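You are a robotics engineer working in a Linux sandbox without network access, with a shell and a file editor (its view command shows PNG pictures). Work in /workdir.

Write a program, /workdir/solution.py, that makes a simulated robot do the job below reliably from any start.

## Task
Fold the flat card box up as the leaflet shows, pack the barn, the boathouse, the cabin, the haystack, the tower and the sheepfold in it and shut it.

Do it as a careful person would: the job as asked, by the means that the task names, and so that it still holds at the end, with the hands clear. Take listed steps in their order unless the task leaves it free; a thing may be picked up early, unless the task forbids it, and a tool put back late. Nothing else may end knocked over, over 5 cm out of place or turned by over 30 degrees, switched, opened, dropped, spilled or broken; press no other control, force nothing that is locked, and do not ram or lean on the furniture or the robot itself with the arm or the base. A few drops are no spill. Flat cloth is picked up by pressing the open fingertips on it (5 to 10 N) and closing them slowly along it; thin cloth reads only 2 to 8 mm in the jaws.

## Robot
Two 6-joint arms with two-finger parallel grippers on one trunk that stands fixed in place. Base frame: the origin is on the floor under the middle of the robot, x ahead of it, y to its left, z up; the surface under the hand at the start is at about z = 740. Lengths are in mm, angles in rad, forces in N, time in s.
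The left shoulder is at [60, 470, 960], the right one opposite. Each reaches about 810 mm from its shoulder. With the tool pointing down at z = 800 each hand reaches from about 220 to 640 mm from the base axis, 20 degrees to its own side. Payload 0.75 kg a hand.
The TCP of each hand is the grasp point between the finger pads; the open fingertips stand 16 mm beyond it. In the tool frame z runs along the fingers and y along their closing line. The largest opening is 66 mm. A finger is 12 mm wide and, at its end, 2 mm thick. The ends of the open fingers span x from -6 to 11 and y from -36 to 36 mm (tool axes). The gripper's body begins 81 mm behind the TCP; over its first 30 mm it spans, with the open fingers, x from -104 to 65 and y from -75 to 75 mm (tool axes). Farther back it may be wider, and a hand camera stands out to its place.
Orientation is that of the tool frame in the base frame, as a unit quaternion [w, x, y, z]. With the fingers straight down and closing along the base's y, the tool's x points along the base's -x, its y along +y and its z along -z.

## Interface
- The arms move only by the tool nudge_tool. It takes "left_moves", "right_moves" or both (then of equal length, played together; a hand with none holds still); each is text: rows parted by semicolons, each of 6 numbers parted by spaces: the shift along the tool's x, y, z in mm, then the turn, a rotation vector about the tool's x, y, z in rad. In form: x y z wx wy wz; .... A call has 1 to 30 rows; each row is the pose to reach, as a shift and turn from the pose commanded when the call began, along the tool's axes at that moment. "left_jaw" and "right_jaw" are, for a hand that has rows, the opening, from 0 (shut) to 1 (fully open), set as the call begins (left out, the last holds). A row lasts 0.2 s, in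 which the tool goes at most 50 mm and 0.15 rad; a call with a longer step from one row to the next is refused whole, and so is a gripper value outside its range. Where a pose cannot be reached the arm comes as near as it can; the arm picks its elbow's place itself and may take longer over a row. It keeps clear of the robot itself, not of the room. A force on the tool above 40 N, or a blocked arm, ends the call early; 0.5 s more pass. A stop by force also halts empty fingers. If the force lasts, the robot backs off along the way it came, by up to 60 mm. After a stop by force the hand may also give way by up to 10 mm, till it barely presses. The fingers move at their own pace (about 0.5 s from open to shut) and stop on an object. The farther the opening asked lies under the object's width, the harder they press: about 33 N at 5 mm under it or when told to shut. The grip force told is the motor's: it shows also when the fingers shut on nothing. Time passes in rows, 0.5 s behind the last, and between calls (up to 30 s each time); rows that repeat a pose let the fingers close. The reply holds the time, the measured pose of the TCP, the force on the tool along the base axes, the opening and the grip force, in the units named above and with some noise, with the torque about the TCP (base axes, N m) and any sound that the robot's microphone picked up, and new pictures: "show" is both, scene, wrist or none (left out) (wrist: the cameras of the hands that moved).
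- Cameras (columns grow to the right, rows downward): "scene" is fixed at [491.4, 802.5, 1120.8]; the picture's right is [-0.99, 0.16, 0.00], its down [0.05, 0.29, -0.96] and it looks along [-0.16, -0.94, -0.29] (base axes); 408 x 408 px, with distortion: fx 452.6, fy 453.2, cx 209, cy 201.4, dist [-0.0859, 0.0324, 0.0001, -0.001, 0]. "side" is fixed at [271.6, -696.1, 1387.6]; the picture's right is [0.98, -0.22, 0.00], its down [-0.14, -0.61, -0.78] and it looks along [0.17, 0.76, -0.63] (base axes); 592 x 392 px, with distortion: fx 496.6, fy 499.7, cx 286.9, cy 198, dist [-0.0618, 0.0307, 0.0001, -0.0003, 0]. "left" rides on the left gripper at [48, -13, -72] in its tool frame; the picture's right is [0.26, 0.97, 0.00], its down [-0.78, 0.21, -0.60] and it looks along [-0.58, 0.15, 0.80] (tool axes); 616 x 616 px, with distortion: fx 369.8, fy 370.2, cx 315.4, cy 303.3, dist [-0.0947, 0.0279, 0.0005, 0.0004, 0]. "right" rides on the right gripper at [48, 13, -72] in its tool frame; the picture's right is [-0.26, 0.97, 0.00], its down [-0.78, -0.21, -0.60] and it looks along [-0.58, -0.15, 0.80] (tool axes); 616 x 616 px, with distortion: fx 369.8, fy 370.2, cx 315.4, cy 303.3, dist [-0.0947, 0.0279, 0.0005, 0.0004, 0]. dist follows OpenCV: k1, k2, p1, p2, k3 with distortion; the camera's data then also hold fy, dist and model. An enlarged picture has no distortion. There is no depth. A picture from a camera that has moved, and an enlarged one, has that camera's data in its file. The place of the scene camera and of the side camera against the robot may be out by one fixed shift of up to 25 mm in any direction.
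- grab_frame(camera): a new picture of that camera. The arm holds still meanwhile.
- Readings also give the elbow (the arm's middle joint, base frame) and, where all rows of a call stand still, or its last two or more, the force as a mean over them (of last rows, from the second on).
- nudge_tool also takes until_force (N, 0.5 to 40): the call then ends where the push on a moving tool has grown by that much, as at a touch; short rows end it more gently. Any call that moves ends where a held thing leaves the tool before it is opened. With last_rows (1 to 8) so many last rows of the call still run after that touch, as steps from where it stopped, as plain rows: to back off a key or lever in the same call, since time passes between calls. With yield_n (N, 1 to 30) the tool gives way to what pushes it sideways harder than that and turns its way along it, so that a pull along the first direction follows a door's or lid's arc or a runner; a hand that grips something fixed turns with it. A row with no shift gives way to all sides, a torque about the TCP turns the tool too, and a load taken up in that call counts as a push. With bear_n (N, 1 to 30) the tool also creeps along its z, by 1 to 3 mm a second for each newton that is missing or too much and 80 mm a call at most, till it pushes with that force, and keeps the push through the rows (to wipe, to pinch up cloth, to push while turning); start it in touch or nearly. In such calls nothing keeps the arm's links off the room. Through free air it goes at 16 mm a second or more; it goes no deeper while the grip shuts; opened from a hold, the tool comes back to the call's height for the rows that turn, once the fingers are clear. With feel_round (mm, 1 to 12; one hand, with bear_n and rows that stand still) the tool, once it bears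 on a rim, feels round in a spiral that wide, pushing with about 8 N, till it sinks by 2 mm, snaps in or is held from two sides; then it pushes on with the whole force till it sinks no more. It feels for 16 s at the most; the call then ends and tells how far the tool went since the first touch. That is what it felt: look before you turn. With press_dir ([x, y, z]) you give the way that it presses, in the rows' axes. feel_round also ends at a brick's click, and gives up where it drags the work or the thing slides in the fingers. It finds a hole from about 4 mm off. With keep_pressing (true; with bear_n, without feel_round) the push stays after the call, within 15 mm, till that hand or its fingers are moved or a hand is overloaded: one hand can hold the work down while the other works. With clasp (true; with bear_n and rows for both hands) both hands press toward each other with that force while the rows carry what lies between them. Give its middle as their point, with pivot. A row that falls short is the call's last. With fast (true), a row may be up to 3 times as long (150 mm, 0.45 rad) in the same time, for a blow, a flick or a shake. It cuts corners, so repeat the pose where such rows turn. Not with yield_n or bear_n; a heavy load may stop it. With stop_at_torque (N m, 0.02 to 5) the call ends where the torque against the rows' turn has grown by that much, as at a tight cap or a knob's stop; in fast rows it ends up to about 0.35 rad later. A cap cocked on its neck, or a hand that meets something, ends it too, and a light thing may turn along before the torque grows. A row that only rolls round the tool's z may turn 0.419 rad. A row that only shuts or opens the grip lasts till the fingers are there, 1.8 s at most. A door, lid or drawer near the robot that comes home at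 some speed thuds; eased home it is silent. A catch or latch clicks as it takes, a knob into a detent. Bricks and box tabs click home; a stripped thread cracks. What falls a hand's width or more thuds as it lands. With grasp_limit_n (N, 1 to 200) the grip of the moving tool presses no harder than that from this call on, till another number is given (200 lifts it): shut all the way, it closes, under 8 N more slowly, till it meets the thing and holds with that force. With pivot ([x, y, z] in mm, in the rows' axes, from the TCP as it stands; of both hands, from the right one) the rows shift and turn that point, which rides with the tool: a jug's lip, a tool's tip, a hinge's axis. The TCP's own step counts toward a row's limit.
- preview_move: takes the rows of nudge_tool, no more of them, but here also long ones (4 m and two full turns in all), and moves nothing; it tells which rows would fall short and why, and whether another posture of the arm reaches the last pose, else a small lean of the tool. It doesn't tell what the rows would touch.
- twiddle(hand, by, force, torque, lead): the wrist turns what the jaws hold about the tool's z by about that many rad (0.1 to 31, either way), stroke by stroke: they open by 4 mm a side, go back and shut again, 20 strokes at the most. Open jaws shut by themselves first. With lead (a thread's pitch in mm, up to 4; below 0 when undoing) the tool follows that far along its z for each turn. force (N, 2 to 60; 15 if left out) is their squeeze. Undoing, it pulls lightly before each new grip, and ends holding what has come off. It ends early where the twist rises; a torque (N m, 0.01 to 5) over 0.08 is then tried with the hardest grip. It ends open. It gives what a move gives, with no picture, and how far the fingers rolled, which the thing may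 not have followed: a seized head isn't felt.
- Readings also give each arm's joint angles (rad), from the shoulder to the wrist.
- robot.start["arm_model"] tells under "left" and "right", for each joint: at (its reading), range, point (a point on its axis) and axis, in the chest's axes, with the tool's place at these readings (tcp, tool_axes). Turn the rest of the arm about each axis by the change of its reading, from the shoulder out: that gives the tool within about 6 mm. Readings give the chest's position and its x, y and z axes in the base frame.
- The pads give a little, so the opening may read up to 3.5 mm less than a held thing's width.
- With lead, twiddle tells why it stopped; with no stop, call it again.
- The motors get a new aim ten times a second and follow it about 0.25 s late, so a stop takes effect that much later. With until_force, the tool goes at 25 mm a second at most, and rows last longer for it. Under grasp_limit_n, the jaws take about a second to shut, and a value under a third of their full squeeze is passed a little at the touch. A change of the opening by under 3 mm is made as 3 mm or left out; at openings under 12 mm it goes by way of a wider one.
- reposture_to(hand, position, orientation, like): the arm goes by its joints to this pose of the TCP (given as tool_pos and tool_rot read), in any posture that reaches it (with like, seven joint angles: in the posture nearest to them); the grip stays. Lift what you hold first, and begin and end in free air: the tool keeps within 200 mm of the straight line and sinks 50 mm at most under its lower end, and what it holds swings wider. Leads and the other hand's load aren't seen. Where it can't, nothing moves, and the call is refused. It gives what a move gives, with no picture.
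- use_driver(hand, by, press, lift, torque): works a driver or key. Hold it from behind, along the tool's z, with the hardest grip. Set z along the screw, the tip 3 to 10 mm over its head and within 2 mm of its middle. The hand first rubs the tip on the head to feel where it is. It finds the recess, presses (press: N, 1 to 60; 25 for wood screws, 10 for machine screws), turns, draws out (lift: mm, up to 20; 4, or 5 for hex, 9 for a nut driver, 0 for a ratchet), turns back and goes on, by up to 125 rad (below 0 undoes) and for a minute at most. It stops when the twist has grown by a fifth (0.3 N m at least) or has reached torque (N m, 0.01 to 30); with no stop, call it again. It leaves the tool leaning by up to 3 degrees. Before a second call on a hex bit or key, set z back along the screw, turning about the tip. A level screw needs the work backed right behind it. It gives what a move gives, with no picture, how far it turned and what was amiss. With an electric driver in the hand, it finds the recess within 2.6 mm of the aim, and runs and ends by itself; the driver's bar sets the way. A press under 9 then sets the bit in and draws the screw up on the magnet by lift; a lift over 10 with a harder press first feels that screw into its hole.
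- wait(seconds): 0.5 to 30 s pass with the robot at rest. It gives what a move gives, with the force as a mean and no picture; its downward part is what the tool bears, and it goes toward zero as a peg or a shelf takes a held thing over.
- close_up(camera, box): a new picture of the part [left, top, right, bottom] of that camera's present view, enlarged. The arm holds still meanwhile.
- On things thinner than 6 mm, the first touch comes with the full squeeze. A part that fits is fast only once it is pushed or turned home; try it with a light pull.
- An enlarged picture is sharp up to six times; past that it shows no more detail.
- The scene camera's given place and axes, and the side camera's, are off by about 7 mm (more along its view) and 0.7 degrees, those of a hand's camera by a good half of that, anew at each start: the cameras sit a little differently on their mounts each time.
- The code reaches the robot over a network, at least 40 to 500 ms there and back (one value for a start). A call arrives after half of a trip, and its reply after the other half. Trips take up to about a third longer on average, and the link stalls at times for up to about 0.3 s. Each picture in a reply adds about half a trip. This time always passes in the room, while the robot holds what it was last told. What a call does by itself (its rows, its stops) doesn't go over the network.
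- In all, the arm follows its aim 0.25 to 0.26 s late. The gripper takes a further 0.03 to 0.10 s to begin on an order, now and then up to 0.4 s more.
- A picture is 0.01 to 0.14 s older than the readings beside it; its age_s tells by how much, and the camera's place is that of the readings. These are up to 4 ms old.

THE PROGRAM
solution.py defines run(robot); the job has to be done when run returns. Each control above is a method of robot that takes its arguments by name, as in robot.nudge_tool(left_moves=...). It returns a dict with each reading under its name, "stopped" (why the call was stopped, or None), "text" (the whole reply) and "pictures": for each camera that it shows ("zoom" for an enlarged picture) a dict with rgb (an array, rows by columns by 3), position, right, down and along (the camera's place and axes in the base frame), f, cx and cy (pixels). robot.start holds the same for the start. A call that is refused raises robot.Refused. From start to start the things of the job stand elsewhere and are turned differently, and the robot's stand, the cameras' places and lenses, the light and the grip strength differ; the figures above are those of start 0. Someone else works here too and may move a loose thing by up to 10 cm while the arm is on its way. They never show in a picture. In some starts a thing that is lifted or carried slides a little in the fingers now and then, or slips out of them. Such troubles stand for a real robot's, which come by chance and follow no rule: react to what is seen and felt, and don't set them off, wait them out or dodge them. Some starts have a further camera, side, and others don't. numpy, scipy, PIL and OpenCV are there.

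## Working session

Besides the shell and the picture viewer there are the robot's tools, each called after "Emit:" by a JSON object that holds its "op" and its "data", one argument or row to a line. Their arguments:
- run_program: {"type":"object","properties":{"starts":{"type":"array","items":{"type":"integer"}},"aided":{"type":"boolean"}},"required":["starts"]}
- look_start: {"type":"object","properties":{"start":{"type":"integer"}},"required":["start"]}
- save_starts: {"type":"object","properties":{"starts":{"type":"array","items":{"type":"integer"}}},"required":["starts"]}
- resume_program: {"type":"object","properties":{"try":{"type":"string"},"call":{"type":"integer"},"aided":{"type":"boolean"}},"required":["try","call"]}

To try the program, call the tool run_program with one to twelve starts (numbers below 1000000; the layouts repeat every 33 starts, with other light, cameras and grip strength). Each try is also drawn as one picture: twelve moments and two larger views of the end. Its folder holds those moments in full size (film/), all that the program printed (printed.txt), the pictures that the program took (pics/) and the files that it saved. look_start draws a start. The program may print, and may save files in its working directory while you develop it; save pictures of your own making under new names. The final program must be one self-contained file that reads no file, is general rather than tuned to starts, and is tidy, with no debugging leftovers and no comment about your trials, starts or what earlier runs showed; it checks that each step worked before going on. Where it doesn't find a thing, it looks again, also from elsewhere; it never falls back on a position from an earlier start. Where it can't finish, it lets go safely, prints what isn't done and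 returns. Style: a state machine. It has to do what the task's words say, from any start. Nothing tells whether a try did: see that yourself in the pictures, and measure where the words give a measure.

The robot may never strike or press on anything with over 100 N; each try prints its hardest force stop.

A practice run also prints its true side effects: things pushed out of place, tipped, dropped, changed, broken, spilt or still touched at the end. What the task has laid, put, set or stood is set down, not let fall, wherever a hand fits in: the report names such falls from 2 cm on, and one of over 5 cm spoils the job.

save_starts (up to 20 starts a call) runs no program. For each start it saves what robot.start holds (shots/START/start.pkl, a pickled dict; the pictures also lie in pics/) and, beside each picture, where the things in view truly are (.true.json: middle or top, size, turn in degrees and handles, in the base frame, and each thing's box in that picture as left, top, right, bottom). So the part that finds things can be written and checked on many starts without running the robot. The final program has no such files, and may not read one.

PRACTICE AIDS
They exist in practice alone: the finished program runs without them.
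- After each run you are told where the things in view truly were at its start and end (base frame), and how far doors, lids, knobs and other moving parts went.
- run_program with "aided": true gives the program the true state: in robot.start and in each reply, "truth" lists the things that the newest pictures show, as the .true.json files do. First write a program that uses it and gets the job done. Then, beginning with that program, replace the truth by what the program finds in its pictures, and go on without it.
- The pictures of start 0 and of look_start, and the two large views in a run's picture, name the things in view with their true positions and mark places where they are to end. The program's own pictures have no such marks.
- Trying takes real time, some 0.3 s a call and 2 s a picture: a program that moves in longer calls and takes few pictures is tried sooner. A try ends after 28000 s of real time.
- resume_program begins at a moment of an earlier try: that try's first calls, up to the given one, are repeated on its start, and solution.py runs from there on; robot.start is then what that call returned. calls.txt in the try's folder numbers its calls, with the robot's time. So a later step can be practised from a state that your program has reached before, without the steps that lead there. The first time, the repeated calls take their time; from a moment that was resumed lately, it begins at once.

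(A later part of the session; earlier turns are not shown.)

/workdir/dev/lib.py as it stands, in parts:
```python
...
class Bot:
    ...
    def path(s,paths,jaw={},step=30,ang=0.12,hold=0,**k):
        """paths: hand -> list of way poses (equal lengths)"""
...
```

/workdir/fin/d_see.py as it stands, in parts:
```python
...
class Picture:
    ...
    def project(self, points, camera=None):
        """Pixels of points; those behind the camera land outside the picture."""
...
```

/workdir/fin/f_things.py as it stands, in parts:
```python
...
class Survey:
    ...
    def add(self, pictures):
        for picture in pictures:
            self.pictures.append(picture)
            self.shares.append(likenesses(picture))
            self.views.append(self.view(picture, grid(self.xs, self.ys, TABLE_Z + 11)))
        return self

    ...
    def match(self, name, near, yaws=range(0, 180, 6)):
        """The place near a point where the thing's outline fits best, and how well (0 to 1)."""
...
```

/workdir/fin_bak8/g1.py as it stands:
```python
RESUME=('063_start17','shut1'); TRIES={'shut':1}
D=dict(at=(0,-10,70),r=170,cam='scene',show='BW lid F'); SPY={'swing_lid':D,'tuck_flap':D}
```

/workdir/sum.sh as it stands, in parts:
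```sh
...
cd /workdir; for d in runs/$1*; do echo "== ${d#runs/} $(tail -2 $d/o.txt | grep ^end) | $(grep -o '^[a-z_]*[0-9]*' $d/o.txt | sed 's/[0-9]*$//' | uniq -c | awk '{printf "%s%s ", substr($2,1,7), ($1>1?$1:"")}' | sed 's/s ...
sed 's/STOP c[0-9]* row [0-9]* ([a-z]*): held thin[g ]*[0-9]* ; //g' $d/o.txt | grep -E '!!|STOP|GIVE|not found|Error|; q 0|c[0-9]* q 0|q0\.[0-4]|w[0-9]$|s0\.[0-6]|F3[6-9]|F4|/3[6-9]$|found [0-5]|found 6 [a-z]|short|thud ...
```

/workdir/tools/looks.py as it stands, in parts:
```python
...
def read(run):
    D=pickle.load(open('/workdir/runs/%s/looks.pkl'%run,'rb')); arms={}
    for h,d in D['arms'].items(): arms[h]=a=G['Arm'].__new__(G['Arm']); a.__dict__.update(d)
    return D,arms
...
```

```bash
cd /workdir && cat fin/h_job.py fin/z_dev.py fin/g1.py
```

```text
# ---------------------------------------------------------------------------- the state machine

# Views for the hand cameras: (orientation of the tool, the point looked at, its distance).
OVERVIEW = {"left": (tool(-Z, -X), (330, 110, TABLE_Z), 380), "right": (tool(-Z, -X), (330, -130, TABLE_Z), 380)}
ROUGH_VIEWS = [
    {"left": (tool(lean(0, -30), Y), (0, 110, 0), 320), "right": (tool(lean(0, 20), -Y), (0, -30, 0), 330)},
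    {"left": (tool(lean(-8, -25), (1, 0.5, 0)), (10, 150, 0), 300),
     "right": (tool(lean(-8, 18), (1, -0.3, 0)), (10, -60, 0), 300)},
]
FINE_VIEWS = [
    {"left": (tool(-Z, -X), (-20, 190, 0), 250), "right": (tool(-Z, -X), (-20, -100, 0), 250)},
    {"left": (tool(lean(0, -55), -X), (-60, 150, 0), 250), "right": (tool(lean(0, 45), -X), (-60, -70, 0), 270)},
    {"left": (tool(lean(-15, -30), (-1, -0.6, 0)), (-70, 60, 0), 230),
     "right": (tool(lean(25, 25), (-1, -1, 0)), (50, -80, 0), 250)},
    {"left": (tool(lean(25, -25), (-1, 1, 0)), (70, 130, 0), 230), "right": (tool(lean(0, 25), -Y), (0, -70, 0), 260)},
    {"left": (tool(lean(0, -35), Y), (0, -40, 0), 260), "right": (tool(lean(0, 15), X), (20, -110, 0), 250)},
    {"left": (tool(lean(0, -35), Y), (0, 150, 0), 260), "right": (tool(lean(-13, 0), Y), (0, -100, 0), 230)},
    {"left": (tool(lean(0, -40), X), (40, 190, 0), 230), "right": (tool(lean(13, 0), Y), (-30, -100, 0), 230)},
]
BOX_VIEWS = [
    {"left": (upright(-12), (0, 100, 20), 300), "right": (upright(15), (0, -60, 20), 290)},
    {"left": (tool(lean(15, -15), (-1, 0.6, 0)), (0, 60, 20), 340),
     "right": (tool(lean(15, 15), (-1, -0.6, 0)), (0, -30, 20), 340)},
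]
SEARCH_VIEWS = [
    {"left": (tool(lean(22, -12), -X), (190, 170, 0), 360), "right": (tool(lean(22, 12), -X), (190, -130, 0), 360)},
    {"left": (tool(lean(0, -10), -X), (90, 260, 0), 340), "right": (tool(lean(0, 8), -X), (60, -200, 0), 360)},
    {"left": (tool(lean(0, -15), Y), (230, 180, 0), 320), "right": (tool(lean(0, 12), -X), (0, 0, 0), 300)},
    {"left": (tool(lean(0, -12), -X), (0, 0, 0), 320), "right": (tool(lean(12, 15), -Y), (220, -170, 0), 320)},
]
FURTHER_VIEWS = [
    {"left": (tool(lean(0, -32), Y), (0, 200, 0), 360), "right": (tool(lean(-10, 20), -Y), (-70, -150, 0), 320)},
    {"left": (tool(lean(-10, -30), Y), (130, 100, 0), 355), "right": (tool(lean(10, 10), -Y), (150, -270, 0), 320)},
    {"left": (tool(lean(-12, -25), Y), (-100, 120, 0), 340), "right": (tool(lean(0, 30), -Y), (170, -20, 0), 340)},
]
# The box's distance and turn: to have its left side clear of the robot's stand, its right side within reach, and for the rest.
FAR, NEAR, WORK = (390, 5), (331, -2), (378, 0)
DRIFT = (20, 28, 8)             # how far it may stray from the last of these


def front(wall, top, inner):
    return {"front wall": wall, "wall top": top, "inner wall": inner}


class Job:
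    """Each state is a method that returns the next state's name.

    A folding state moves on only once the pictures show its step done; till then it tries it and looks again.
    """

    def __init__(self, robot):
        self.rig = Rig(robot)
        self.box = None
        self.sightings = []
        self.guesses, self.doubts = [{}], {}    # how the creases may have changed since the last look
        self.bends = {}
        self.pinching = False
        self.places = {}                        # of the things found
        self.furniture = None
        self.grasp = None                       # of the thing that is held
        self.misses = []                        # a thing's name for each attempt at it that failed
        self.interrupted = None

    def take_box(self, box):
        for name in self.packed():
            moved = box.frame() @ inverse(self.box.frame()) @ on_table(*self.places[name])
            self.places[name] = vec(*moved[:2, 3], yaw_of(moved))
        self.box, self.rig.frame = box, box.frame()

    def packed(self):
        return [name for name, place in self.places.items() if self.box.holds(place)]

    def look(self):
        """Find the box anew with the free hands, and return their pictures."""
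        self.rig.frame = self.box.frame()
        busy = "right" if self.pinching else self.grasp and self.grasp.hand
        hands = [hand for hand in HANDS if hand != busy]
        for hand in hands:
            self.rig.rise(hand, 110)
        pictures = []
        for views in BOX_VIEWS:
            pictures += self.rig.photograph({hand: views[hand] for hand in hands})
            box = len(pictures) > 1 and locate_box(pictures, [self.box.folded(g) for g in self.guesses], self.doubts)
            if box:
                self.take_box(box)
                self.guesses, self.doubts = [{}], {}
                return pictures
        raise Trouble("the box is not to be seen")

    def fold(self, action, *arguments, guesses, doubts):
        """Do a fold and look what came of it; doubts gives the creases that may be anywhere in a range."""
        self.guesses, self.doubts = guesses, doubts
        action(self.rig, self.box, *arguments)
        self.look()

    def bend(self, name, first, wanted):
        """How far to bend a crease: at a further attempt, further by what it sprang back too much."""
        self.bends[name] = first if name not in self.bends or self.box[name] < wanted - 25 else min(
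            self.bends[name] + (wanted - self.box[name]) / 0.6, first + 15)
        return self.bends[name]

    def station(self, x, yaw):
        return vec(x, np.clip(self.box.place[1], -68, -40), yaw)

    def move_to(self, station, leeway=(10, 15, 5)):
        """Bring the box to a station unless it is there."""
        for _ in range(3):
            goal = self.station(*station)
            if np.all(np.abs(self.box.place - goal) < leeway):
                return
            if self.box["front wall"] > 80:
                self.pinch()
                slide_box(self.rig, self.box, goal)
            else:
                drag_blank(self.rig, self.box, [goal])
            self.take_box(Box(goal, self.box.angles))
            self.look()
        raise Trouble("the box does not get to its place")

    def pinch(self):
        if not self.pinching:
            pinch_front_wall(self.rig)
            self.pinching = True

    def hold_at_work(self):
        self.move_to(WORK, DRIFT)
        self.pinch()

    def unpinch(self):
        if self.pinching:
            let_go_front_wall(self.rig)
            self.pinching = False

    def let_go(self):
        """Put a held thing back, open the jaws, and take the hands up, first along their fingers."""
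        rig, grasp = self.rig, self.grasp
        rig.frame = np.eye(4)
        if grasp:
            rig.rise(grasp.hand, TABLE_Z + 200)
            rig.travel({**PARKED, grasp.hand: shift(0, 0, 200) @ grasp.pose})
            self.grasp = None
            release(rig, grasp.hand, grasp.pose)
        self.pinching = False
        for hand in HANDS[::-1]:
            here = rig.pose(hand)
            if rig.tip(hand)[2] < TABLE_Z + 200:
                rig.move(hand, here, jaw=rig.arms[hand].width + 14, rest=2, grasp_limit_n=200)
                rig.move(hand, rig.within_reach(hand, here @ shift(0, 0, -60)), step=10)
                rig.rise(hand, TABLE_Z + 200)

    def step(self, state):
        try:
            return getattr(self, state)()
        except Trouble as trouble:
            print(f"{state}: {trouble}")
            if state != "recover":
                self.interrupted = state
            return "recover"

    # The states.

    def recover(self):
        self.let_go()
        if not self.bends:
            return "survey"
        if self.interrupted in ("search", "pick", "place"):
            return "search"
        self.guesses = self.guesses + [{}]
        self.look()
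        return self.interrupted

    def survey(self):
        """Find the flat blank, and learn from it roughly how the arms' readings are off."""
        rig = self.rig
        rig.frame = np.eye(4)
        pictures = rig.photograph(OVERVIEW)
        blank = search_box(pictures, Box((350, 0, 0)), np.arange(-60, 61, 4))
        rig.frame = on_table(*blank.place[:2], 0)
        for views in ROUGH_VIEWS:
            pictures += rig.photograph(views)
        self.sightings = [sight_blank(pictures, blank)]
        if len(self.sightings[0]) < 4:
            return "survey"
        blank, agreeing = calibrate(list(rig.arms.values()), self.sightings)
        self.take_box(blank)
        return "lay_out" if min(agreeing) >= 2 else "survey"

    def lay_out(self):
        """Bring the blank square before the robot, keeping it back while it moves along the table."""
        x, y, _ = self.box.place
        goal = self.station(*FAR)
        back = [vec(min(x, goal[0] - 0.7 * (goal[1] - y)), *goal[1:])] if goal[1] - y > 60 else []
        drag_blank(self.rig, self.box, back + [goal])
        self.take_box(Box(goal))
        return "measure"

    def measure(self):
        """Learn the arms' errors well, from postures like those of the work."""
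        pictures = [p for views in FINE_VIEWS for p in self.rig.photograph(views)]
        sightings = sight_blank(pictures, search_box(pictures[:2], self.box, np.arange(-40, 41, 4)))
        if len(sightings) < 10:
            return "survey"
        self.sightings.append(sightings)
        blank, agreeing = calibrate(list(self.rig.arms.values()), self.sightings)
        if min(agreeing) < 5:
            return "survey"
        self.take_box(blank)
        return "sides"

    def sides(self):
        for way, station in ((-1, FAR), (1, NEAR)):
            name, ears = side_name(way), [side_name(way, end + " ear") for end in ("front", "back")]
            if self.box[name] < 87:
                self.move_to(station)
                self.fold(fold_side, way, self.bend(name, 156, 92), guesses=[{name: 92, **dict.fromkeys(ears, -40)}],
                          doubts={name: (0.1, 130), **dict.fromkeys(ears, (-60, 15))})
                return "sides"
        return "front_ears"

    def front_ears(self):
        for way in (1, -1):
            name = side_name(way, "front ear")
            if self.box[name] < 76:
                self.move_to(WORK)
                self.fold(fold_front_ear, way, self.bend(name, 150, 85), guesses=[{name: 85}], doubts={name: (-60, 130)})
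                return "front_ears"
        return "front_wall"

    def front_wall(self):
        if self.box["front wall"] > 30:
            return "roll_over"
        self.move_to(WORK, DRIFT)
        self.fold(raise_front_wall, guesses=[front(50, 30, 2), front(25, 15, 2), front(0.1, 0.1, 0.1)], doubts={})
        return "front_wall"

    def roll_over(self):
        if self.box["front wall"] > 80 and self.rig.clicks:
            return "back_ears"
        if self.box["front wall"] < 80:
            self.move_to(WORK, DRIFT)
        sprung = [front(50, top, inner) for top in (30, 57) for inner in (2, 28, 55)]
        self.fold(roll_front_wall, guesses=[front(90, 92, 87)] + sprung, doubts={"inner wall": (0.1, 100)})
        return "roll_over"

    def back_ears(self):
        for way in (1, -1):
            name = side_name(way, "back ear")
            if self.box[name] < 80:
                self.hold_at_work()
                self.fold(fold_back_ear, way, self.bend(name, 157, 90), guesses=[{name: 90}], doubts={name: (-60, 130)})
                return "back_ears"
        return "back_wall"

    def back_wall(self):
        if lid_slope(self.box) > 30:
            return "wings"
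        self.hold_at_work()
        self.fold(raise_back_wall, guesses=[{"back wall": 42, "lid": 1}], doubts={"back wall": (0.1, 80)})
        return "back_wall"

    def wings(self):
        for way in (1, -1):
            name = side_name(way, "lid wing")
            if self.box[name] < 89:
                self.hold_at_work()
                self.fold(fold_wing, way, 15, guesses=[{name: 96}], doubts={name: (0.1, 140)})
                return "wings"
        return "flap"

    def flap(self):
        if self.box["lid flap"] > 53:
            self.unpinch()
            return "shut" if len(self.packed()) == len(THINGS) else "search"
        self.hold_at_work()
        self.fold(fold_flap, self.bend("lid flap", 108, 60), guesses=[{"lid flap": 60}], doubts={"lid flap": (0.1, 100)})
        return "flap"

    def search(self):
        """Look over the table and into the box for the six things, and map what else stands there."""
        pictures = self.look()
        survey = Survey(self.box).add(pictures)
        for more in (SEARCH_VIEWS, FURTHER_VIEWS):
            for views in more:
                survey.add(self.rig.photograph(views))
            found = {**{name: self.places[name] for name in self.packed()}, **survey.find()}
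            if len(found) == len(THINGS) and not self.misses:
                break
        self.places, self.furniture = found, survey.furniture(found)
        return "pick"

    def planner(self, name):
        self.rig.frame = np.eye(4)
        return Planner(self.rig, self.box, self.furniture, self.places, name)

    def pick(self):
        """Take the thing that is easiest to get at, after a close look that it is still there."""
        rig, waiting = self.rig, [name for name in self.places if name not in self.packed()]
        if not waiting:
            return "shut" if len(self.places) == len(THINGS) else "search"
        grasps = [grasp for grasp in (self.planner(name).grasp() for name in waiting) if grasp]
        if not grasps:
            raise Trouble("no hand gets at the " + " or the ".join(waiting))
        grasp = min(grasps, key=lambda grasp: grasp.cost + 30 * self.misses.count(grasp.name))
        hover(rig, grasp)
        planned = self.places[grasp.name]
        yaws = planned[2] + vec(0, -4, 4, -8, 8)
        seen, quality = Survey(self.box).add(rig.snapshots([grasp.hand])).match(grasp.name, planned, yaws)
        if quality > 0.3:
            self.places[grasp.name] = seen
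            if np.linalg.norm((seen - planned)[:2]) > 8:
                return "pick"
            grasp = grasp._replace(pose=on_table(*seen) @ inverse(on_table(*planned)) @ grasp.pose)
            if close_on(rig, grasp):
                self.grasp = grasp
                return "place"
            rig.move(grasp.hand, grasp.pose, grasp.pose @ shift(0, 0, -80), jaw=grasp.opening, grasp_limit_n=200)
        self.misses.append(grasp.name)
        return "search"

    def place(self):
        """Carry the held thing over the box, make sure that the box is still there, and stand the thing in it."""
        rig, grasp = self.rig, self.grasp
        planner = self.planner(grasp.name)
        end, spot = planner.set_down(grasp)
        if not rig.move(grasp.hand, *planner.carry(grasp, end), step=25, swing=0.12) and rig.arms[grasp.hand].width > 10:
            borne, due = support(rig.snapshots(HANDS), self.box, 5)
            if borne < 0.5 * due:
                rig.rise(grasp.hand, TABLE_Z + 200)
                rig.travel(PARKED)
                self.look()
                return "place"
            release(rig, grasp.hand, end)
        rig.move(grasp.hand, rig.aim(grasp.hand), grasp_limit_n=200)
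        rig.rise(grasp.hand, TABLE_Z + 180)
        self.grasp = None
        del self.places[grasp.name]
        pictures = self.look()
        seen, quality = Survey(self.box).add(pictures).match(grasp.name, spot)
        if quality > 0.3 and self.box.holds(seen):
            self.places[grasp.name] = seen
            return "pick"
        self.misses.append(grasp.name)
        return "search"

    def shut(self):
        gape = 180 - self.box["back wall"] - self.box["lid"]
        if gape < 5:
            return "done"
        if gape > 15 and self.box["lid flap"] < 50:
            return "flap"
        if gape > 15:
            self.move_to(WORK, DRIFT)
            self.unpinch()
        self.fold(shut_lid if gape > 15 else press_lid, doubts={"lid": (0.1, 100), "back wall": (40, 92)},
                  guesses=[{"back wall": 88, "lid": 92, "lid flap": 87}, {"back wall": 52, "lid": 55, "lid flap": 62}, {}])
        return "shut"


# How often each state may be entered, in the order of the job, and what it is for.
STATES = {
    "survey": (5, "finding the flat box"),
    "lay_out": (5, "laying it out"),
    "measure": (5, "measuring it"),
    "sides": (9, "raising the sides"),
    "front_ears": (8, "folding in the front ears"),
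    "front_wall": (5, "raising the front wall"),
    "roll_over": (5, "locking the front wall"),
    "back_ears": (8, "folding in the back ears"),
    "back_wall": (5, "raising the back wall"),
    "wings": (10, "folding the lid's wings"),
    "flap": (8, "folding the lid's flap"),
    "search": (10, "finding the things"),
    "pick": (30, "picking them up"),
    "place": (20, "packing them"),
    "shut": (7, "shutting the lid"),
    "recover": (10, None),
}


def run(robot):
    job, state, entered = Job(robot), "survey", Counter()
    while state != "done" and entered[state] < STATES[state][0]:
        entered[state] += 1
        state = job.step(state)
    if state == "done":
        print("The box is folded, packed and shut.")
        return
    try:
        job.let_go()
    except Trouble as trouble:
        print(f"letting go: {trouble}")
    remaining = list(STATES)[list(STATES).index(job.interrupted if state == "recover" else state):-1]
    print("Not done:", ", ".join(STATES[name][1] for name in remaining))
    print("Not packed:", ", ".join(name for name in THINGS if name not in job.packed()) or "nothing")

import glob, copy, pickle, time, sys, os, zlib, traceback
np.set_printoptions(precision=1, suppress=True, linewidth=200)
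OUT = open('o.txt', 'w')
HEAD = []; LAST = {}
def pr(*a):
    OUT.write(('\n' + ' '.join(HEAD) if HEAD else ' ;') + ' ' + ' '.join(map(str, a)).strip()); OUT.flush(); HEAD.clear()
SHORT = dict(zip(PANELS, 'floor RS LS RFE LFE RBE LBE FW WT IW BW lid RW LW F'.split()))
DRY = globals().get('DRY'); N = [0]; TRUTH = {}; NOW = [0.0]; LOOKS = []; REF = []; PEAK = np.zeros(2); EXTRA = []
def things(r):
    t = r.get('truth') or []
    if isinstance(t, dict):
        t = t['things'] if 'things' in t else [x for v in t.values() for x in (v['things'] if isinstance(v, dict) else v)]
    return {x['name'].replace('flat card box ', ''): x for x in t}
_call = Rig.call
def _c(s, name, **k):
    r = _call(s, name, **k); PEAK[:] = np.maximum(PEAK, [np.linalg.norm(r.get(h + '_ft_force', 0)) for h in HANDS]); N[0] += 1; NOW[0] = r.get('time', 0)
    if r.get('stopped'): pr('  STOP c%d' % N[0], r['stopped'][11:].replace(' hand', '').replace('the ', '')[:24], *[x.lineno for x in traceback.extract_stack() if x.name not in ('_c', 'play', 'follow', '<lambda>', 'move_both', 'move', '_m') and x.filename.endswith('solution.py')][-1:])
    for l in r.get('text', '').split('\n'):
        if 'heard' in l or 'short' in l: pr('  c%d' % N[0], l[:120])
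    if k.get('show'): TRUTH.update({n: dict(t, at=NOW[0]) for n, t in things(r).items()})
    return r
Rig.call = _c
def pack_pic(p): return dict(data=dict(p.data, rgb=cv2.imencode('.png', p.data['rgb'])[1]), hand=p.arm.name, joints=p.joints)
def arm_state(job): return {h: dict(a.__dict__) for h, a in job.rig.arms.items()}
def report(job, since):
    b = job.box; T = {n: t for n, t in TRUTH.items() if t['at'] > since}; out = []
    for n, a in zip(PANELS, b.angles):
        t = T.get(n, {}).get('now')
        if abs(a - LAST.get(n, 0)) > 4 or (t and abs(t - a) > 9): LAST[n] = a; out.append('%s %.0f%s' % (SHORT[n], a, '' if t is None else '/%.0f' % t if abs(t - a) > 1.5 else '='))
    t = T.get('flat card box'); e = ''
    if t:
        d = b.place - [*t['centre'][:2], t['yaw']]
        if not REF: REF.append(d)
        e = d - REF[0]
    pr('  box', b.place.round().astype(int), e if len(e) and np.abs(e).max() > 1.5 else '', ' '.join(out), 'F%d/%d' % tuple(PEAK) * bool(PEAK.max() > 32)); PEAK[:] = 0
_locate = locate_box
def locate_box(pictures, expected, doubts):
    if DRY: return expected[0]
    t = time.process_time(); box = _locate(pictures, expected, doubts)
    LOOKS.append(dict(state=STATE[0], pics=[pack_pic(p) for p in pictures] if STATE[0] not in ('search', 'place') or not box else [], expected=[(e.place, e.angles) for e in expected], doubts=doubts, box=box and (box.place, box.angles), truth={n: t for n, t in TRUTH.items() if t['at'] > NOW[0] - 12}))
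    if not box: pr('  not found')
    else:
        b, d = support(pictures, box); b / (d + 30) < 0.75 and pr('  q %.2f n %d %.1fs' % (b / (d + 30), d, time.process_time() - t))
    return box
STATE = ['']; print = lambda *a: pr('  !!', *a, *[x.lineno for x in traceback.extract_tb(sys.exc_info()[2])][1:4])
def item_error(name, place):
    t = TRUTH.get(name)
    if t is None or place is None or not REF: return ''
    d = place - [*t['centre'][:2], t['yaw']] - REF[0] * [1, 1, 0]; d[2] = (d[2] + 90) % 180 - 90
    return '%s z%d%s' % (d.round().astype(int), t['centre'][2] - 740, ' old' * (t['at'] < NOW[0] - 30))
def wrap(owner, name, after):
    f = getattr(owner, name) if owner else globals()[name]
    def g(*a, **k):
        out = f(*a, **k); after(out, sys._getframe(1).f_code.co_name, *a); return out
    setattr(owner, name, g) if owner else globals().__setitem__(name, g)
wrap(Survey, 'match', lambda o, by, s, name, near, *y: by in ('pick', 'place') and (pr('q%.2f' % o[1], item_error(name, o[0])), o[1] < 0.62 and EXTRA.append(dict(by=by, name=name, near=near, yaws=y, pics=[pack_pic(p) for p in s.pictures], box=(s.box.place, s.box.angles), truth=dict(TRUTH)))))
def found(o, by, s):
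    EXTRA.append(dict(by='find', pics=[pack_pic(p) for p in s.pictures], box=(s.box.place, s.box.angles), truth=dict(TRUTH)) if sum(e['by'] == 'find' for e in EXTRA) < 2 else dict(by=''))
    E = {n: item_error(n, p).split(' z')[0] for n, p in o.items()}
    pr('found', len(o), *['%s%s' % (n[:3], e or o[n].round()) for n, e in E.items() if not e or (np.abs(np.array(e[1:-1].split(), int)) > [4, 4, 200 if n == 'haystack' else 10]).any()])
wrap(Survey, 'find', found)
wrap(None, 'hover', lambda o, by, r, g: pr('  grasp', g.name, g.hand[0], 'c%.0f t%d o%d' % (g.cost, g.tilt, g.opening), g.pose[:2, 3].round().astype(int)))
wrap(None, 'close_on', lambda o, by, r, g: pr('  w%.0f' % r.arms[g.hand].width))
wrap(None, 'support', lambda o, by, *a: by == 'place' and pr('s%.2f' % (o[0] / max(o[1], 1))))
_move = Rig.move; CAMS = {}
def spy(s, hand, tag):
    cfg = SPY[tag[0]]; cam = cfg.get('cam', 'scene'); 
    if cam not in CAMS: CAMS[cam] = s.robot.grab_frame(camera=cam)['pictures'][cam]; N[0] += 1
    d = CAMS[cam]; C = camera_pose(d)
    l = apply(inverse(C), apply(s.frame, cfg['at'])); u, v = d['f'] * l[:2] / l[2] + [d['cx'], d['cy']]; r = cfg.get('r', 90) * d['f'] / l[2]
    H, W = d['rgb'].shape[:2]; rp = s.robot.close_up(camera=cam, box=[int(max(u - r, 0)), int(max(v - r, 0)), int(min(u + r, W)), int(min(v + r, H))]); N[0] += 1
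    T = things(rp); t = T.get('flat card box'); a = s.arms[hand]
    where = t and np.r_[apply(inverse(s.frame), np.array(t['centre']) + np.r_[REF[0][:2], 0])[:2], t['yaw'] + REF[0][2] - yaw_of(s.frame)]
    pr(' c%d @%d' % (N[0], tag[1]), hand[0], 'w%.1f' % a.width, s.tip(hand, -1), s.tip(hand, 1)[1:], 'lag', (s.aim(hand) - s.pose(hand))[:3, 3], 'box', where, ' '.join('%s %.0f' % (SHORT[n], T[n]['now']) for n in PANELS if n in T and SHORT[n] in cfg['show'].split()))
def _m(s, hand, *ways, **k):
    out = _move(s, hand, *ways, **k); f = sys._getframe(1)
    if f.f_code.co_name in globals().get('SPY', {}) and not DRY: spy(s, hand, (f.f_code.co_name, f.f_lineno))
    return out
Rig.move = _m
def run(robot):
    state = 'survey'; cfg = globals().get('RESUME')
    if cfg:
        ms = [(sum(np.linalg.norm(m['arms'][h]['reading'][:3, 3] - robot.start[h + '_tool_pos']) for h in HANDS), f, k, m) for f in glob.glob('/workdir/runs/%s/marks.pkl' % cfg[0]) for k, m in pickle.load(open(f, 'rb')).items() if k.startswith(cfg[1])]
        d, f, k, m = min(ms, key=lambda x: x[0]); pr('resume', f[14:-10], k, '%.1f' % d); state = cfg[2] if len(cfg) > 2 else m['state']; N[0] = m['n']; REF.extend(m['ref'])
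        job = Job.__new__(Job); job.__dict__.update(dict(guesses=[{}], doubts={}, interrupted=None, places={}, furniture=None, grasp=None, misses=[], sightings=[])); job.__dict__.update(m['job']); job.grasp = job.grasp and Grasp(*job.grasp); job.box = Box(*m['box']); job.rig = Rig.__new__(Rig); job.rig.__dict__.update(robot=robot, frame=job.box.frame(), clicks=m.get('clicks', 0), arms={})
        for h, d in m['arms'].items(): job.rig.arms[h] = a = Arm.__new__(Arm); a.__dict__.update(d)
    else: job = Job(robot)
    marks = {}; tries = {}; globals()['JOB'] = job; globals().get('PATCH', id)(job)
    try:
        while state != 'done' and state != globals().get('UNTIL'):
            tries[state] = tries.get(state, 0) + 1; STATE[0] = state; t0 = NOW[0]
            if tries[state] > globals().get('TRIES', {}).get(state, STATES[state][0]): pr('GIVE UP', state); break
            if job.box and not DRY:
                marks[state + str(tries[state])] = dict(state=state, clicks=job.rig.clicks, n=N[0], ref=list(REF), arms=arm_state(job), box=(job.box.place, job.box.angles), job=copy.deepcopy({k: tuple(v) if k == 'grasp' and v else np.float32(v) if k == 'furniture' and v is not None else v for k, v in job.__dict__.items() if k not in ('rig', 'box', 'sightings')}))
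            n0 = N[0]; HEAD[:] = [state + str(tries[state]), 'c%d' % N[0]]
            state = job.step(state)
            if STATE[0] == 'measure': REF.clear()
            if DRY: DRY.show(STATE[0])
            elif job.box and N[0] > n0 and STATE[0] not in ('pick', 'place', 'lay_out'): report(job, NOW[0] - 12)
    except Exception: pr(traceback.format_exc()[-700:])
    HEAD[:] = ['end']; pr(state, 'c%d t%d cpu %d\n' % (N[0], NOW[0], time.process_time()))
    if not DRY:
        pickle.dump(marks, open('marks.pkl', 'wb')); pickle.dump(dict(looks=LOOKS, arms=arm_state(job), extra=globals().get('EXTRA')), open('looks.pkl', 'wb'))
RESUME=('068_start10','recover1'); UNTIL='back_ears'
def PATCH(job): job.guesses=[front(90, 92, 87)]+[front(50, top, inner) for top in (30, 57) for inner in (2, 28, 55)]; job.doubts={"inner wall": (0.1, 100)}
SPY={'roll_front_wall':dict(at=(0,-70,40),r=110,cam='scene',show='FW WT IW')}
```

```bash
cd /workdir && for s in 25 11 31; do echo == $s; cut -c1-260 runs/070_start$s/o.txt | head -40; done; ls runs/070_start25 runs/070_start31; tail -3 runs/070_start25/calls.txt 2>/dev/null | cut -c1-200
```

```text
== 25

survey1 c0 box [287  11  33]
measure1 c12 box [388 -34  13]
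sides1 c28 STOP c47 row 3 (right): force on  910 ; !! sides: the right hand met something 1785 1663 910 ; box [392 -39   8]   F31/33
recover1 c47 box [390 -42   8]  LS 12
sides2 c57 box [390 -40   8]  LS 2 LFE -7/0 LBE -60/0
sides3 c70 box [389 -38   9]  LS 94= LFE -44= LBE -42/-43
sides4 c95 box [339 -38   2]  RS 95 RFE -44= RBE -44 F28/33
front_ears1 c142 box [377 -38   1]  RS 85 RFE 86=
front_ears2 c168 box [377 -38   1]  LFE 86=
front_wall1 c184 box [379 -35   1]  FW 53/50 WT 22/26
roll_over1 c204 c218 heard: click, click ; box [378 -35   1]  RS 90 FW 90= WT 94/90 IW 80/89
back_ears1 c228 box [379 -37   1]  LS 90= LFE 80/90 RBE 90= IW 84/90
back_ears2 c242 box [379 -37   1]  LFE 81/90 LBE 93=
back_wall1 c252 box [377 -42   1]  RFE 82/90 BW 40
wings1 c265 STOP c277 row 4 (left): held thing 1145 ; STOP c280 row 3 (left): held thing 1145 ; box [375 -39   3]  RW 95
wings2 c289 STOP c302 row 3 (left): held thing 1145 ; box [380 -39   0]  LW 93=
flap1 c311 box [379 -39   0]  F 60=
flap2 c323 box [379 -39   0]
search1 c326 found 6 ; box [380 -38   0]  RFE 81/90 LFE 79/90
pick1 c338 grasp boathouse l c1 t0 o38 [568 243] ; q0.88 [1 0 0] z12 ; w21
place1 c345 s0.92
== 11

survey1 c0 box [ 416 -216   27]
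measure1 c13 box [400 -87  17]
sides1 c29 box [395 -62   9]  LS 95= LFE -42= LBE -40=
sides2 c75 box [335 -65   1] [-0.3 -1.8  0.5] RS 96= RFE -45= RBE -44
front_ears1 c122 box [375 -64   0]  RS 86= RFE 87=
front_ears2 c148 box [375 -64   0]  LFE 87=
front_wall1 c164 q 0.75 n 813 0.4s ; box [376 -64   1]  FW 51= WT 28/30
roll_over1 c184 c204 heard: click, click ; box [376 -63   1]  RS 90 FW 90= WT 93/89 IW 87/90 F21/33
back_ears1 c208 box [377 -64   1]  LS 90= LFE 81/90 RBE 89=
back_ears2 c222 box [377 -64   1]  LBE 95=
back_wall1 c232 box [376 -67   0]  BW 41
wings1 c245 STOP c257 row 4 (left): held thing 1145 ; box [374 -65   2]  RW 95
wings2 c267 STOP c279 row 4 (left): held thing 1145 ; box [377 -65  -1]  LW 95=
flap1 c289 box [377 -66   0]  F 59=
flap2 c301 box [377 -66   0]
search1 c304 found 6 ; box [377 -66   0]
pick1 c316 grasp tower r c0 t8 o40 [ 609 -270] ; q0.59 [ 2  0 -2] z11 ; w23
place1 c323 s0.90 ; q0.57 [ 1 -1 -9] z14
pick2 c335 grasp haystack r c4 t-32 o44 [568 -46] ; q0.80 [  2   2 -80] z12 ; w27
place2 c342 s0.84 ; q0.80 [  0   0 -80] z15
pick3 c354 grasp sheepfold r c6 t-32 o50 [ 610 -104] ; q0.54 [-2  4 11] z8 ; w34
place3 c361 s0.89 ; q0.71 [0 0 0] z11
pick4 c373 grasp cabin l c14 t32 o47 [504 103] ; q0.84 [-3 -1 -1] z11 ; w28
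== 31

survey1 c0 box [325  26  21]
measure1 c12 box [390 -38   8]
sides1 c28 box [394 -40   9]  LS 93= LFE -40= LBE -39=
sides2 c54 box [337 -46   0]  RS 95 RFE -45= RBE -43 F28/34
front_ears1 c101 box [377 -48   0]  RS 86 RFE 87=
front_ears2 c127 box [378 -49   0]  LFE 87/86
front_wall1 c143 box [379 -50   0]  LS 89= FW 53/50 WT 26/30
roll_over1 c163 STOP c173 row 4 (right): held thin 1031 ; c180 heard: click, click ; box [381 -51   0]  RFE 83/90 FW 90= WT 95= IW 78/84
back_ears1 c189 box [381 -51   0]  RS 91= LFE 80/90 RBE 88= WT 100/94
back_ears2 c203 box [381 -52   0]  LFE 80/90 LBE 93= IW 82/86
back_wall1 c213 box [381 -54   0]  LFE 80/90 BW 41
wings1 c226 STOP c238 row 3 (left): held thing 1145 ; STOP c241 row 3 (left): held thing 1145 ; box [377 -52   3]  LFE 80/90 RW 90
wings2 c250 STOP c262 row 4 (left): held thing 1145 ; STOP c265 row 5 (left): held thing 1145 ; box [388 -54  -4]  LFE 80/90 RBE 79 LW 88=
wings3 c274 STOP c279 row 4 (left): held thing 1145 ; STOP c282 row 3 (left): held thing 1145 ; box [387 -55  -3]  RFE 80/90 LFE 80/90 RBE 73 LW 96=
wings4 c291 STOP c297 row 5 (left): held thing 1145 ; box [386 -55  -2]  RFE 79/90 RW 95
flap1 c306 box [386 -55  -2]  RFE 78/90 F 58=
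flap2 c318 box [386 -55  -2]  RFE 78/90
search1 c321 found 6 ; box [385 -54  -2]  RFE 82/90 LFE 80/90
pick1 c333 grasp cabin r c0 t0 o36 [ 474 -222] ; q0.86 [1 0 0] z11 ; w19
place1 c340 s0.92 ; q0.69 [ 0  0 -2] z14
pick2 c352 grasp sheepfold r c1 t-16 o40 [ 477 -333] ; q0.33 [ 1  3 -6] z8 ; w24
place2 c359 s0.92 ; q0.69 [1 0 0] z11
pick3 c372 grasp haystack l c3 t-24 o44 [589 100] ; q0.79 [ 2 -1  9] z12 ; w27
place3 c379 s0.85 ; q0.80 [0 1 9] z15
pick4 c391 grasp boathouse r c7 t-32 o38 [584 -59] ; q0.82 [ 2  0 -1] z12 ; w21
place4 c398 s0.84 ; q0.67 [ 2  1 -1] z15
pick5 c410 grasp tower l c10 t40 o46 [517 125] ; q0.75 [0 0 2] z11 ; w29
place5 c417 s0.93 ; q0.55 [ -1   0 -12] z14
pick6 c430 grasp barn l c16 t-24 o43 [534  39] ; q0.83 [ 1 -1 -3] z12 ; w24
place6 c437 s0.91 ; q0.82 [ 0  0 -2] z15
shut1 c449 box [384 -59  -2]  RBE 84 IW 92/86 BW 88= lid 91/93 F 89/87
end done c471 t1084 cpu 91
runs/070_start25:
o.txt
pics
printed.txt
solution.py

runs/070_start31:
calls.txt
film
film.png
looks.pkl
marks.pkl
o.txt
pics
printed.txt
solution.py
```

```bash
cd /workdir && for s in 10 4 5; do echo == $s; sed 's/STOP c[0-9]* row [0-9]* ([a-z]*): held thin[g ]*[0-9]* ; //g' runs/070_start$s/o.txt | cut -c1-200 | tail -n +9; done; cat tools/ed.py; cat tools/off.py; cat tools/near.py | head -30
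```

```text
== 10
roll_over1 c153 c175 heard: click, click ; box [379 -72   1]  RFE 83/90 FW 90= WT 95= IW 78/85
back_ears1 c179 box [380 -74   2]  LFE 80/90 RBE 90=
back_ears2 c193 box [379 -74   2]  LBE 93= IW 83/86
back_wall1 c203 box [379 -78   2]  LFE 81/90 BW 41
wings1 c216 box [376 -76   4]  LFE 81/90 WT 99/94 RW 92
wings2 c238 box [380 -75   1]  LBE 89/93 LW 94
flap1 c260 box [380 -76   1] [-1.1 -1.5 -0.1] F 59=
flap2 c272 box [380 -76   1] [-1.1 -1.5 -0.1]
search1 c275 found 6 ; box [380 -74   1]  RFE 79/90 LFE 85/90 WT 95/93
pick1 c287 grasp haystack r c0 t0 o44 [ 497 -214] ; q0.86 [  0   0 -71] z12 ; w27
place1 c294 s0.83 ; q0.80 [ -1  -1 -71] z15
pick2 c306 grasp sheepfold r c1 t8 o40 [ 568 -166] ; q0.50 [-1 -1 -2] z8 ; w24
place2 c313 s0.88 ; q0.69 [0 0 2] z11
pick3 c325 grasp cabin l c4 t-16 o44 [590 161] ; q0.78 [ 1 -1 -3] z11 ; w27
place3 c332 s0.89 ; q0.73 [0 0 1] z14
pick4 c344 grasp barn r c7 t-24 o54 [525 -19] ; q0.74 [2 1 1] z12 ; w37
place4 c351 s0.79 ; q0.76 [1 0 2] z15
pick5 c363 grasp tower r c6 t24 o40 [549 -18] ; q0.75 [0 0 5] z11 ; !! pick: the right arm cannot reach 1883 2019 1558
recover1 c368 box [380 -74   1]  RFE 85/90
search2 c371 found 6 ; box [380 -74   1]  IW 88=
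pick6 c383 grasp tower r c7 t-32 o43 [554 -17] ; q0.62 [1 1 1] z11 ; w23
place5 c390 s0.89 ; q0.53 [ 0 -1 10] z14
pick7 c403 grasp boathouse l c10 t32 o53 [512 126] ; q0.87 [-1 -1 -3] z12 ; w37
place6 c410 s0.93 ; q0.68 [-1  1  0] z15
shut1 c422 box [378 -80   0] [-1.5  0.1  0.3] RBE 84 IW 92/86 BW 88= lid 91/93 F 90/87
end done c444 t1147 cpu 96
== 4
roll_over1 c162 c182 heard: click, click ; box [378 -69   0]  LFE 82/90 FW 90= WT 93/95 IW 77/85
back_ears1 c186 box [379 -72   1]  RS 91= RBE 89= WT 98/94 IW 83/86
back_ears2 c200 box [379 -72   0]  LBE 93=
back_wall1 c210 box [379 -73   1]  BW 41
wings1 c223 box [377 -72   2]  LFE 80/90 RW 97
wings2 c247 box [380 -73  -1]  LBE 88 LW 92=
flap1 c271 box [380 -73  -1]  LFE 80/90 F 59=
flap2 c283 box [380 -73  -1]  LFE 80/90
search1 c286 found 6 ; box [380 -73  -1]
pick1 c298 grasp sheepfold r c1 t-16 o40 [535 -85] ; q0.43 [-10   4   6] z8
pick2 c303 grasp sheepfold r c1 t-16 o40 [526 -84] ; q0.56 [-3  5  6] z8 ; w24
place1 c310 s0.87 ; q0.69 [0 0 1] z11
pick3 c322 grasp cabin r c2 t0 o44 [ 454 -267] ; q0.86 [2 3 2] z11 ; w27
place2 c329 s0.91 ; q0.68 [ 0 -1  0] z14
pick4 c341 grasp tower r c2 t0 o46 [ 531 -166] ; q0.54 [2 1 0] z11 ; w29
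place3 c348 s0.88 ; q0.56 [ 0  1 14] z14
pick5 c360 grasp boathouse r c2 t-8 o50 [ 564 -150] ; q0.79 [ 2  4 -2] z12 ; w33
place4 c367 s0.92 ; q0.74 [ 1 -1  1] z15
pick6 c380 grasp haystack l c3 t-24 o44 [568  73] ; q0.77 [  0   0 -23] z12 ; w0
search2 c388 found 6 ; found 6 ; box [380 -72  -1]  LFE 86/90 IW 87=
pick7 c406 grasp barn r c6 t32 o40 [544 -24] ; q0.88 [0 3 2] z12 ; w23
place5 c413 s0.88 ; q0.73 [1 0 4] z15
pick8 c425 grasp haystack l c2 t-16 o44 [602 153] ; q0.81 [ -1   3 -25] z12 ; w27
place6 c432 s0.92 ; q0.77 [  1   0 -25] z15
shut1 c444 box [380 -75  -1]  LBE 84 IW 92/86 BW 89= lid 91/93 F 90/87
end done c466 t1080 cpu 106
== 5
roll_over1 c163 c183 heard: click, click ; box [380 -46   1]  LFE 82/90 FW 91= WT 97/95 IW 79/84
back_ears1 c187 box [381 -47   1]  RBE 90=
back_ears2 c201 box [380 -47   1]  RFE 83/90 LBE 93=
back_wall1 c211 box [380 -50   1]  IW 83/86 BW 40
wings1 c224 box [377 -48   2]  RW 95
wings2 c248 box [386 -49  -3]  LBE 89 LW 92=
flap1 c272 box [385 -49  -3]  F 59=
flap2 c284 box [385 -49  -3]
search1 c287 found 6 ; box [385 -49  -3]
pick1 c299 grasp haystack r c0 t8 o44 [ 559 -161] ; q0.87 [ -1  -2 -29] z12 ; w27
place1 c306 s0.87 ; q0.81 [  0   1 -29] z15
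pick2 c318 grasp cabin r c1 t8 o36 [ 534 -132] ; q0.87 [-1 -1  2] z11 ; w19
place2 c325 s0.86 ; q0.69 [0 0 5] z14
pick3 c337 grasp barn l c1 t-8 o40 [571 180] ; q0.86 [ 4 -2 -1] z12 ; w23
place3 c344 s0.84 ; q0.77 [ 1  0 -3] z15
pick4 c356 grasp sheepfold r c3 t24 o40 [550 -89] ; q0.61 [ 3 -4 -1] z8 ; w23
place4 c363 s0.83 ; q0.70 [ 0  1 -1] z11
pick5 c375 grasp boathouse r c12 t24 o50 [521  13] ; q0.88 [1 0 2] z12 ; w36
place5 c382 s0.87 ; q0.68 [ 0 -1 -3] z15
pick6 c394 grasp tower l c22 t-8 o49 [529  80] ; q0.71 [ 2 -2 -3] z11 ; w30
place6 c401 s0.94 ; q0.62 [  0   2 -12] z14
shut1 c413 box [384 -52  -3]  RBE 83 IW 90/86 BW 88= lid 91= F 86=
end done c435 t984 cpu 90
def sub(p,old,new):
    p='/workdir/fin/'+p; s=open(p).read(); assert s.count(old)==1,(p,old,s.count(old)); open(p,'w').write(s.replace(old,new))
def between(p,a,b):
    s=open('/workdir/fin/'+p).read(); i=s.index(a); return s[i:s.index(b,i+1) if b else None]
def swap(p,a,b,new): sub(p,between(p,a,b),new)
"""offline access to the final-style code"""
import sys,pickle,glob,time
import numpy as np
np.set_printoptions(precision=2,suppress=True,linewidth=220)
def load(*parts):
    G={}
    exec(''.join(open(sorted(glob.glob('/workdir/fin/%s*.py'%p))[0]).read() for p in parts),G); return G
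"""near.py run pic... : picture crops with likeness of a thing"""
import sys,json; sys.path.insert(0,'/workdir/tools')
import looks as K, cv2, numpy as np
G=K.G; run=sys.argv[1]; D,arms=K.read(run); out=[]
for n in sys.argv[3:]:
    f='/workdir/runs/%s/pics/%s'%(run,n); d=json.load(open(f+'.json')); d['rgb']=cv2.imread(f+'.png')[...,::-1].copy()
    p=G['Picture'](d,arms[n.split('_')[1]]); L=G['likenesses'](p)
    out.append(np.hstack([d['rgb'][:330,120:500,::-1]]+[np.dstack([L[k][:330,120:500]*255]*3).astype(np.uint8) for k in sys.argv[2].split(',')]))
cv2.imwrite('/workdir/v/a.png',np.vstack(out))
```

```bash
cd /workdir && cat tools/looks.py | head -30; cat > tools/xtra.py <<'E'
"""xtra.py glob [name] : re-run stored near / place matches, and draw them"""
import sys,glob,pickle; sys.path.insert(0,'/workdir/tools')
import looks as K, cv2, numpy as np
G=K.G; tiles=[]
def pic(d,arms):
    a=arms[d['hand']]; a.joints=d['joints']; return G['Picture'](dict(d['data'],rgb=cv2.imdecode(d['data']['rgb'],1)),a)
def each(pat):
    for r in sorted(glob.glob('/workdir/runs/%s/looks.pkl'%pat)):
        run=r.split('/')[-2]; D,arms=K.read(run)
        for e in D['extra']:
            if e['by']: yield run,e,arms
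if __name__=='__main__':
  for run,e,arms in each(sys.argv[1]):
    if e['by']!='pick' or (len(sys.argv)>2 and e['name'] not in sys.argv[2]): continue
    P=[pic(d,arms) for d in e['pics']]; S=G['Survey'](G['Box'](*e['box'])).add(P); pl,q=S.match(e['name'],e['near'],*e['yaws']); t=e['truth'][e['name']]
    print(run,e['name'],'q%.2f'%q,pl-[*t['centre'][:2],t['yaw']],e['near']-[*t['centre'][:2],t['yaw']])
    p=P[0]; u,v=p.project(np.r_[e['near'][:2],750]).astype(int); im=p.data['rgb'][...,::-1].copy(); L=G['likenesses'](p)[e['name']]; L=np.dstack([L*(255 if L.dtype!=np.uint8 else 1)]*3).astype(np.uint8)
    c=G['apply'](G['on_table'](*pl),G['corners_of'](e['name'])); cv2.polylines(L,[cv2.convexHull(p.project(c).astype(np.int32))],True,(0,0,255))
    tiles.append(np.vstack([cv2.getRectSubPix(x,(220,220),(float(u),float(v))) for x in (im,L)]))
  cv2.imwrite('/workdir/v/a.png',np.hstack(tiles[:7]))
E
python3 tools/xtra.py '070*'
```

```text
"""replay the looks of runs offline"""
import sys,pickle,glob; sys.path.insert(0,'/workdir/tools')
from off import *
import cv2
G=load('a_','b_','c_','d_','f_'); Box=G['Box']; PANELS=G['PANELS']
SHORT=dict(zip(PANELS,'floor RS LS RFE LFE RBE LBE FW WT IW BW lid RW LW F'.split()))
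def read(run):
    D=pickle.load(open('/workdir/runs/%s/looks.pkl'%run,'rb')); arms={}
    for h,d in D['arms'].items(): arms[h]=a=G['Arm'].__new__(G['Arm']); a.__dict__.update(d)
    return D,arms
def pic(p,arms):
    a=arms[p['hand']]; a.joints=p['joints']; return G['Picture'](dict(p['data'],rgb=cv2.imdecode(p['data']['rgb'],1)),a)
def pics(L,arms): return [pic(p,arms) for p in L['pics']]
def text(b,T):
    out=[]
    for n,a in zip(PANELS,b.angles):
        t=T.get(n,{}).get('now')
        if t is not None and abs(t-a)>2.5: out.append('%s %.0f/%.0f'%(SHORT[n],a,t))
    return ' '.join(out)
def draw(p,b,r=3):
    im=cv2.resize(p.data['rgb'][...,::-1].copy(),None,fx=2,fy=2,interpolation=cv2.INTER_CUBIC)
    if b is not None:
        e=G['find_edges'](p,b,r); P=p.project(b.edges()[0][e.numbers]+e.rims)
        for q,s,w in zip(P,e.strength,e.weights): cv2.circle(im,(int(2*q[0]+0.5),int(2*q[1]+0.5)),1,(0,255,0) if s>0.4 else (0,0,255),-1)
    return im
def crop(p,b,im,m=30):
    P=2*p.project(b.edges()[0]); lo=np.maximum(P.min(0)-m,0).astype(int); hi=np.minimum(P.max(0)+m,im.shape[1::-1]).astype(int); return im[lo[1]:hi[1],lo[0]:hi[0]]
def sheet(ims,out,h=520):
    cv2.imwrite(out,np.hstack([cv2.resize(i,(int(i.shape[1]*h/i.shape[0]),h),interpolation=cv2.INTER_AREA) for i in ims]))
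if __name__=='__main__':
070_start10 sheepfold q0.50 [  0.   0. 178.] [  0.   1. 182.]
070_start31 sheepfold q0.33 [ 0.  2. -6.] [-2.  1. -2.]
070_start4 sheepfold q0.43 [ -2.  11. 186.] [  7.  10. 178.]
070_start4 sheepfold q0.56 [  5.  12. 186.] [ -2.  11. 186.]
070_start4 tower q0.54 [10.  8.  0.] [10. 10.  4.]
070_start5 sheepfold q0.61 [ 3. -8. -1.] [-1. -6. -1.]
```

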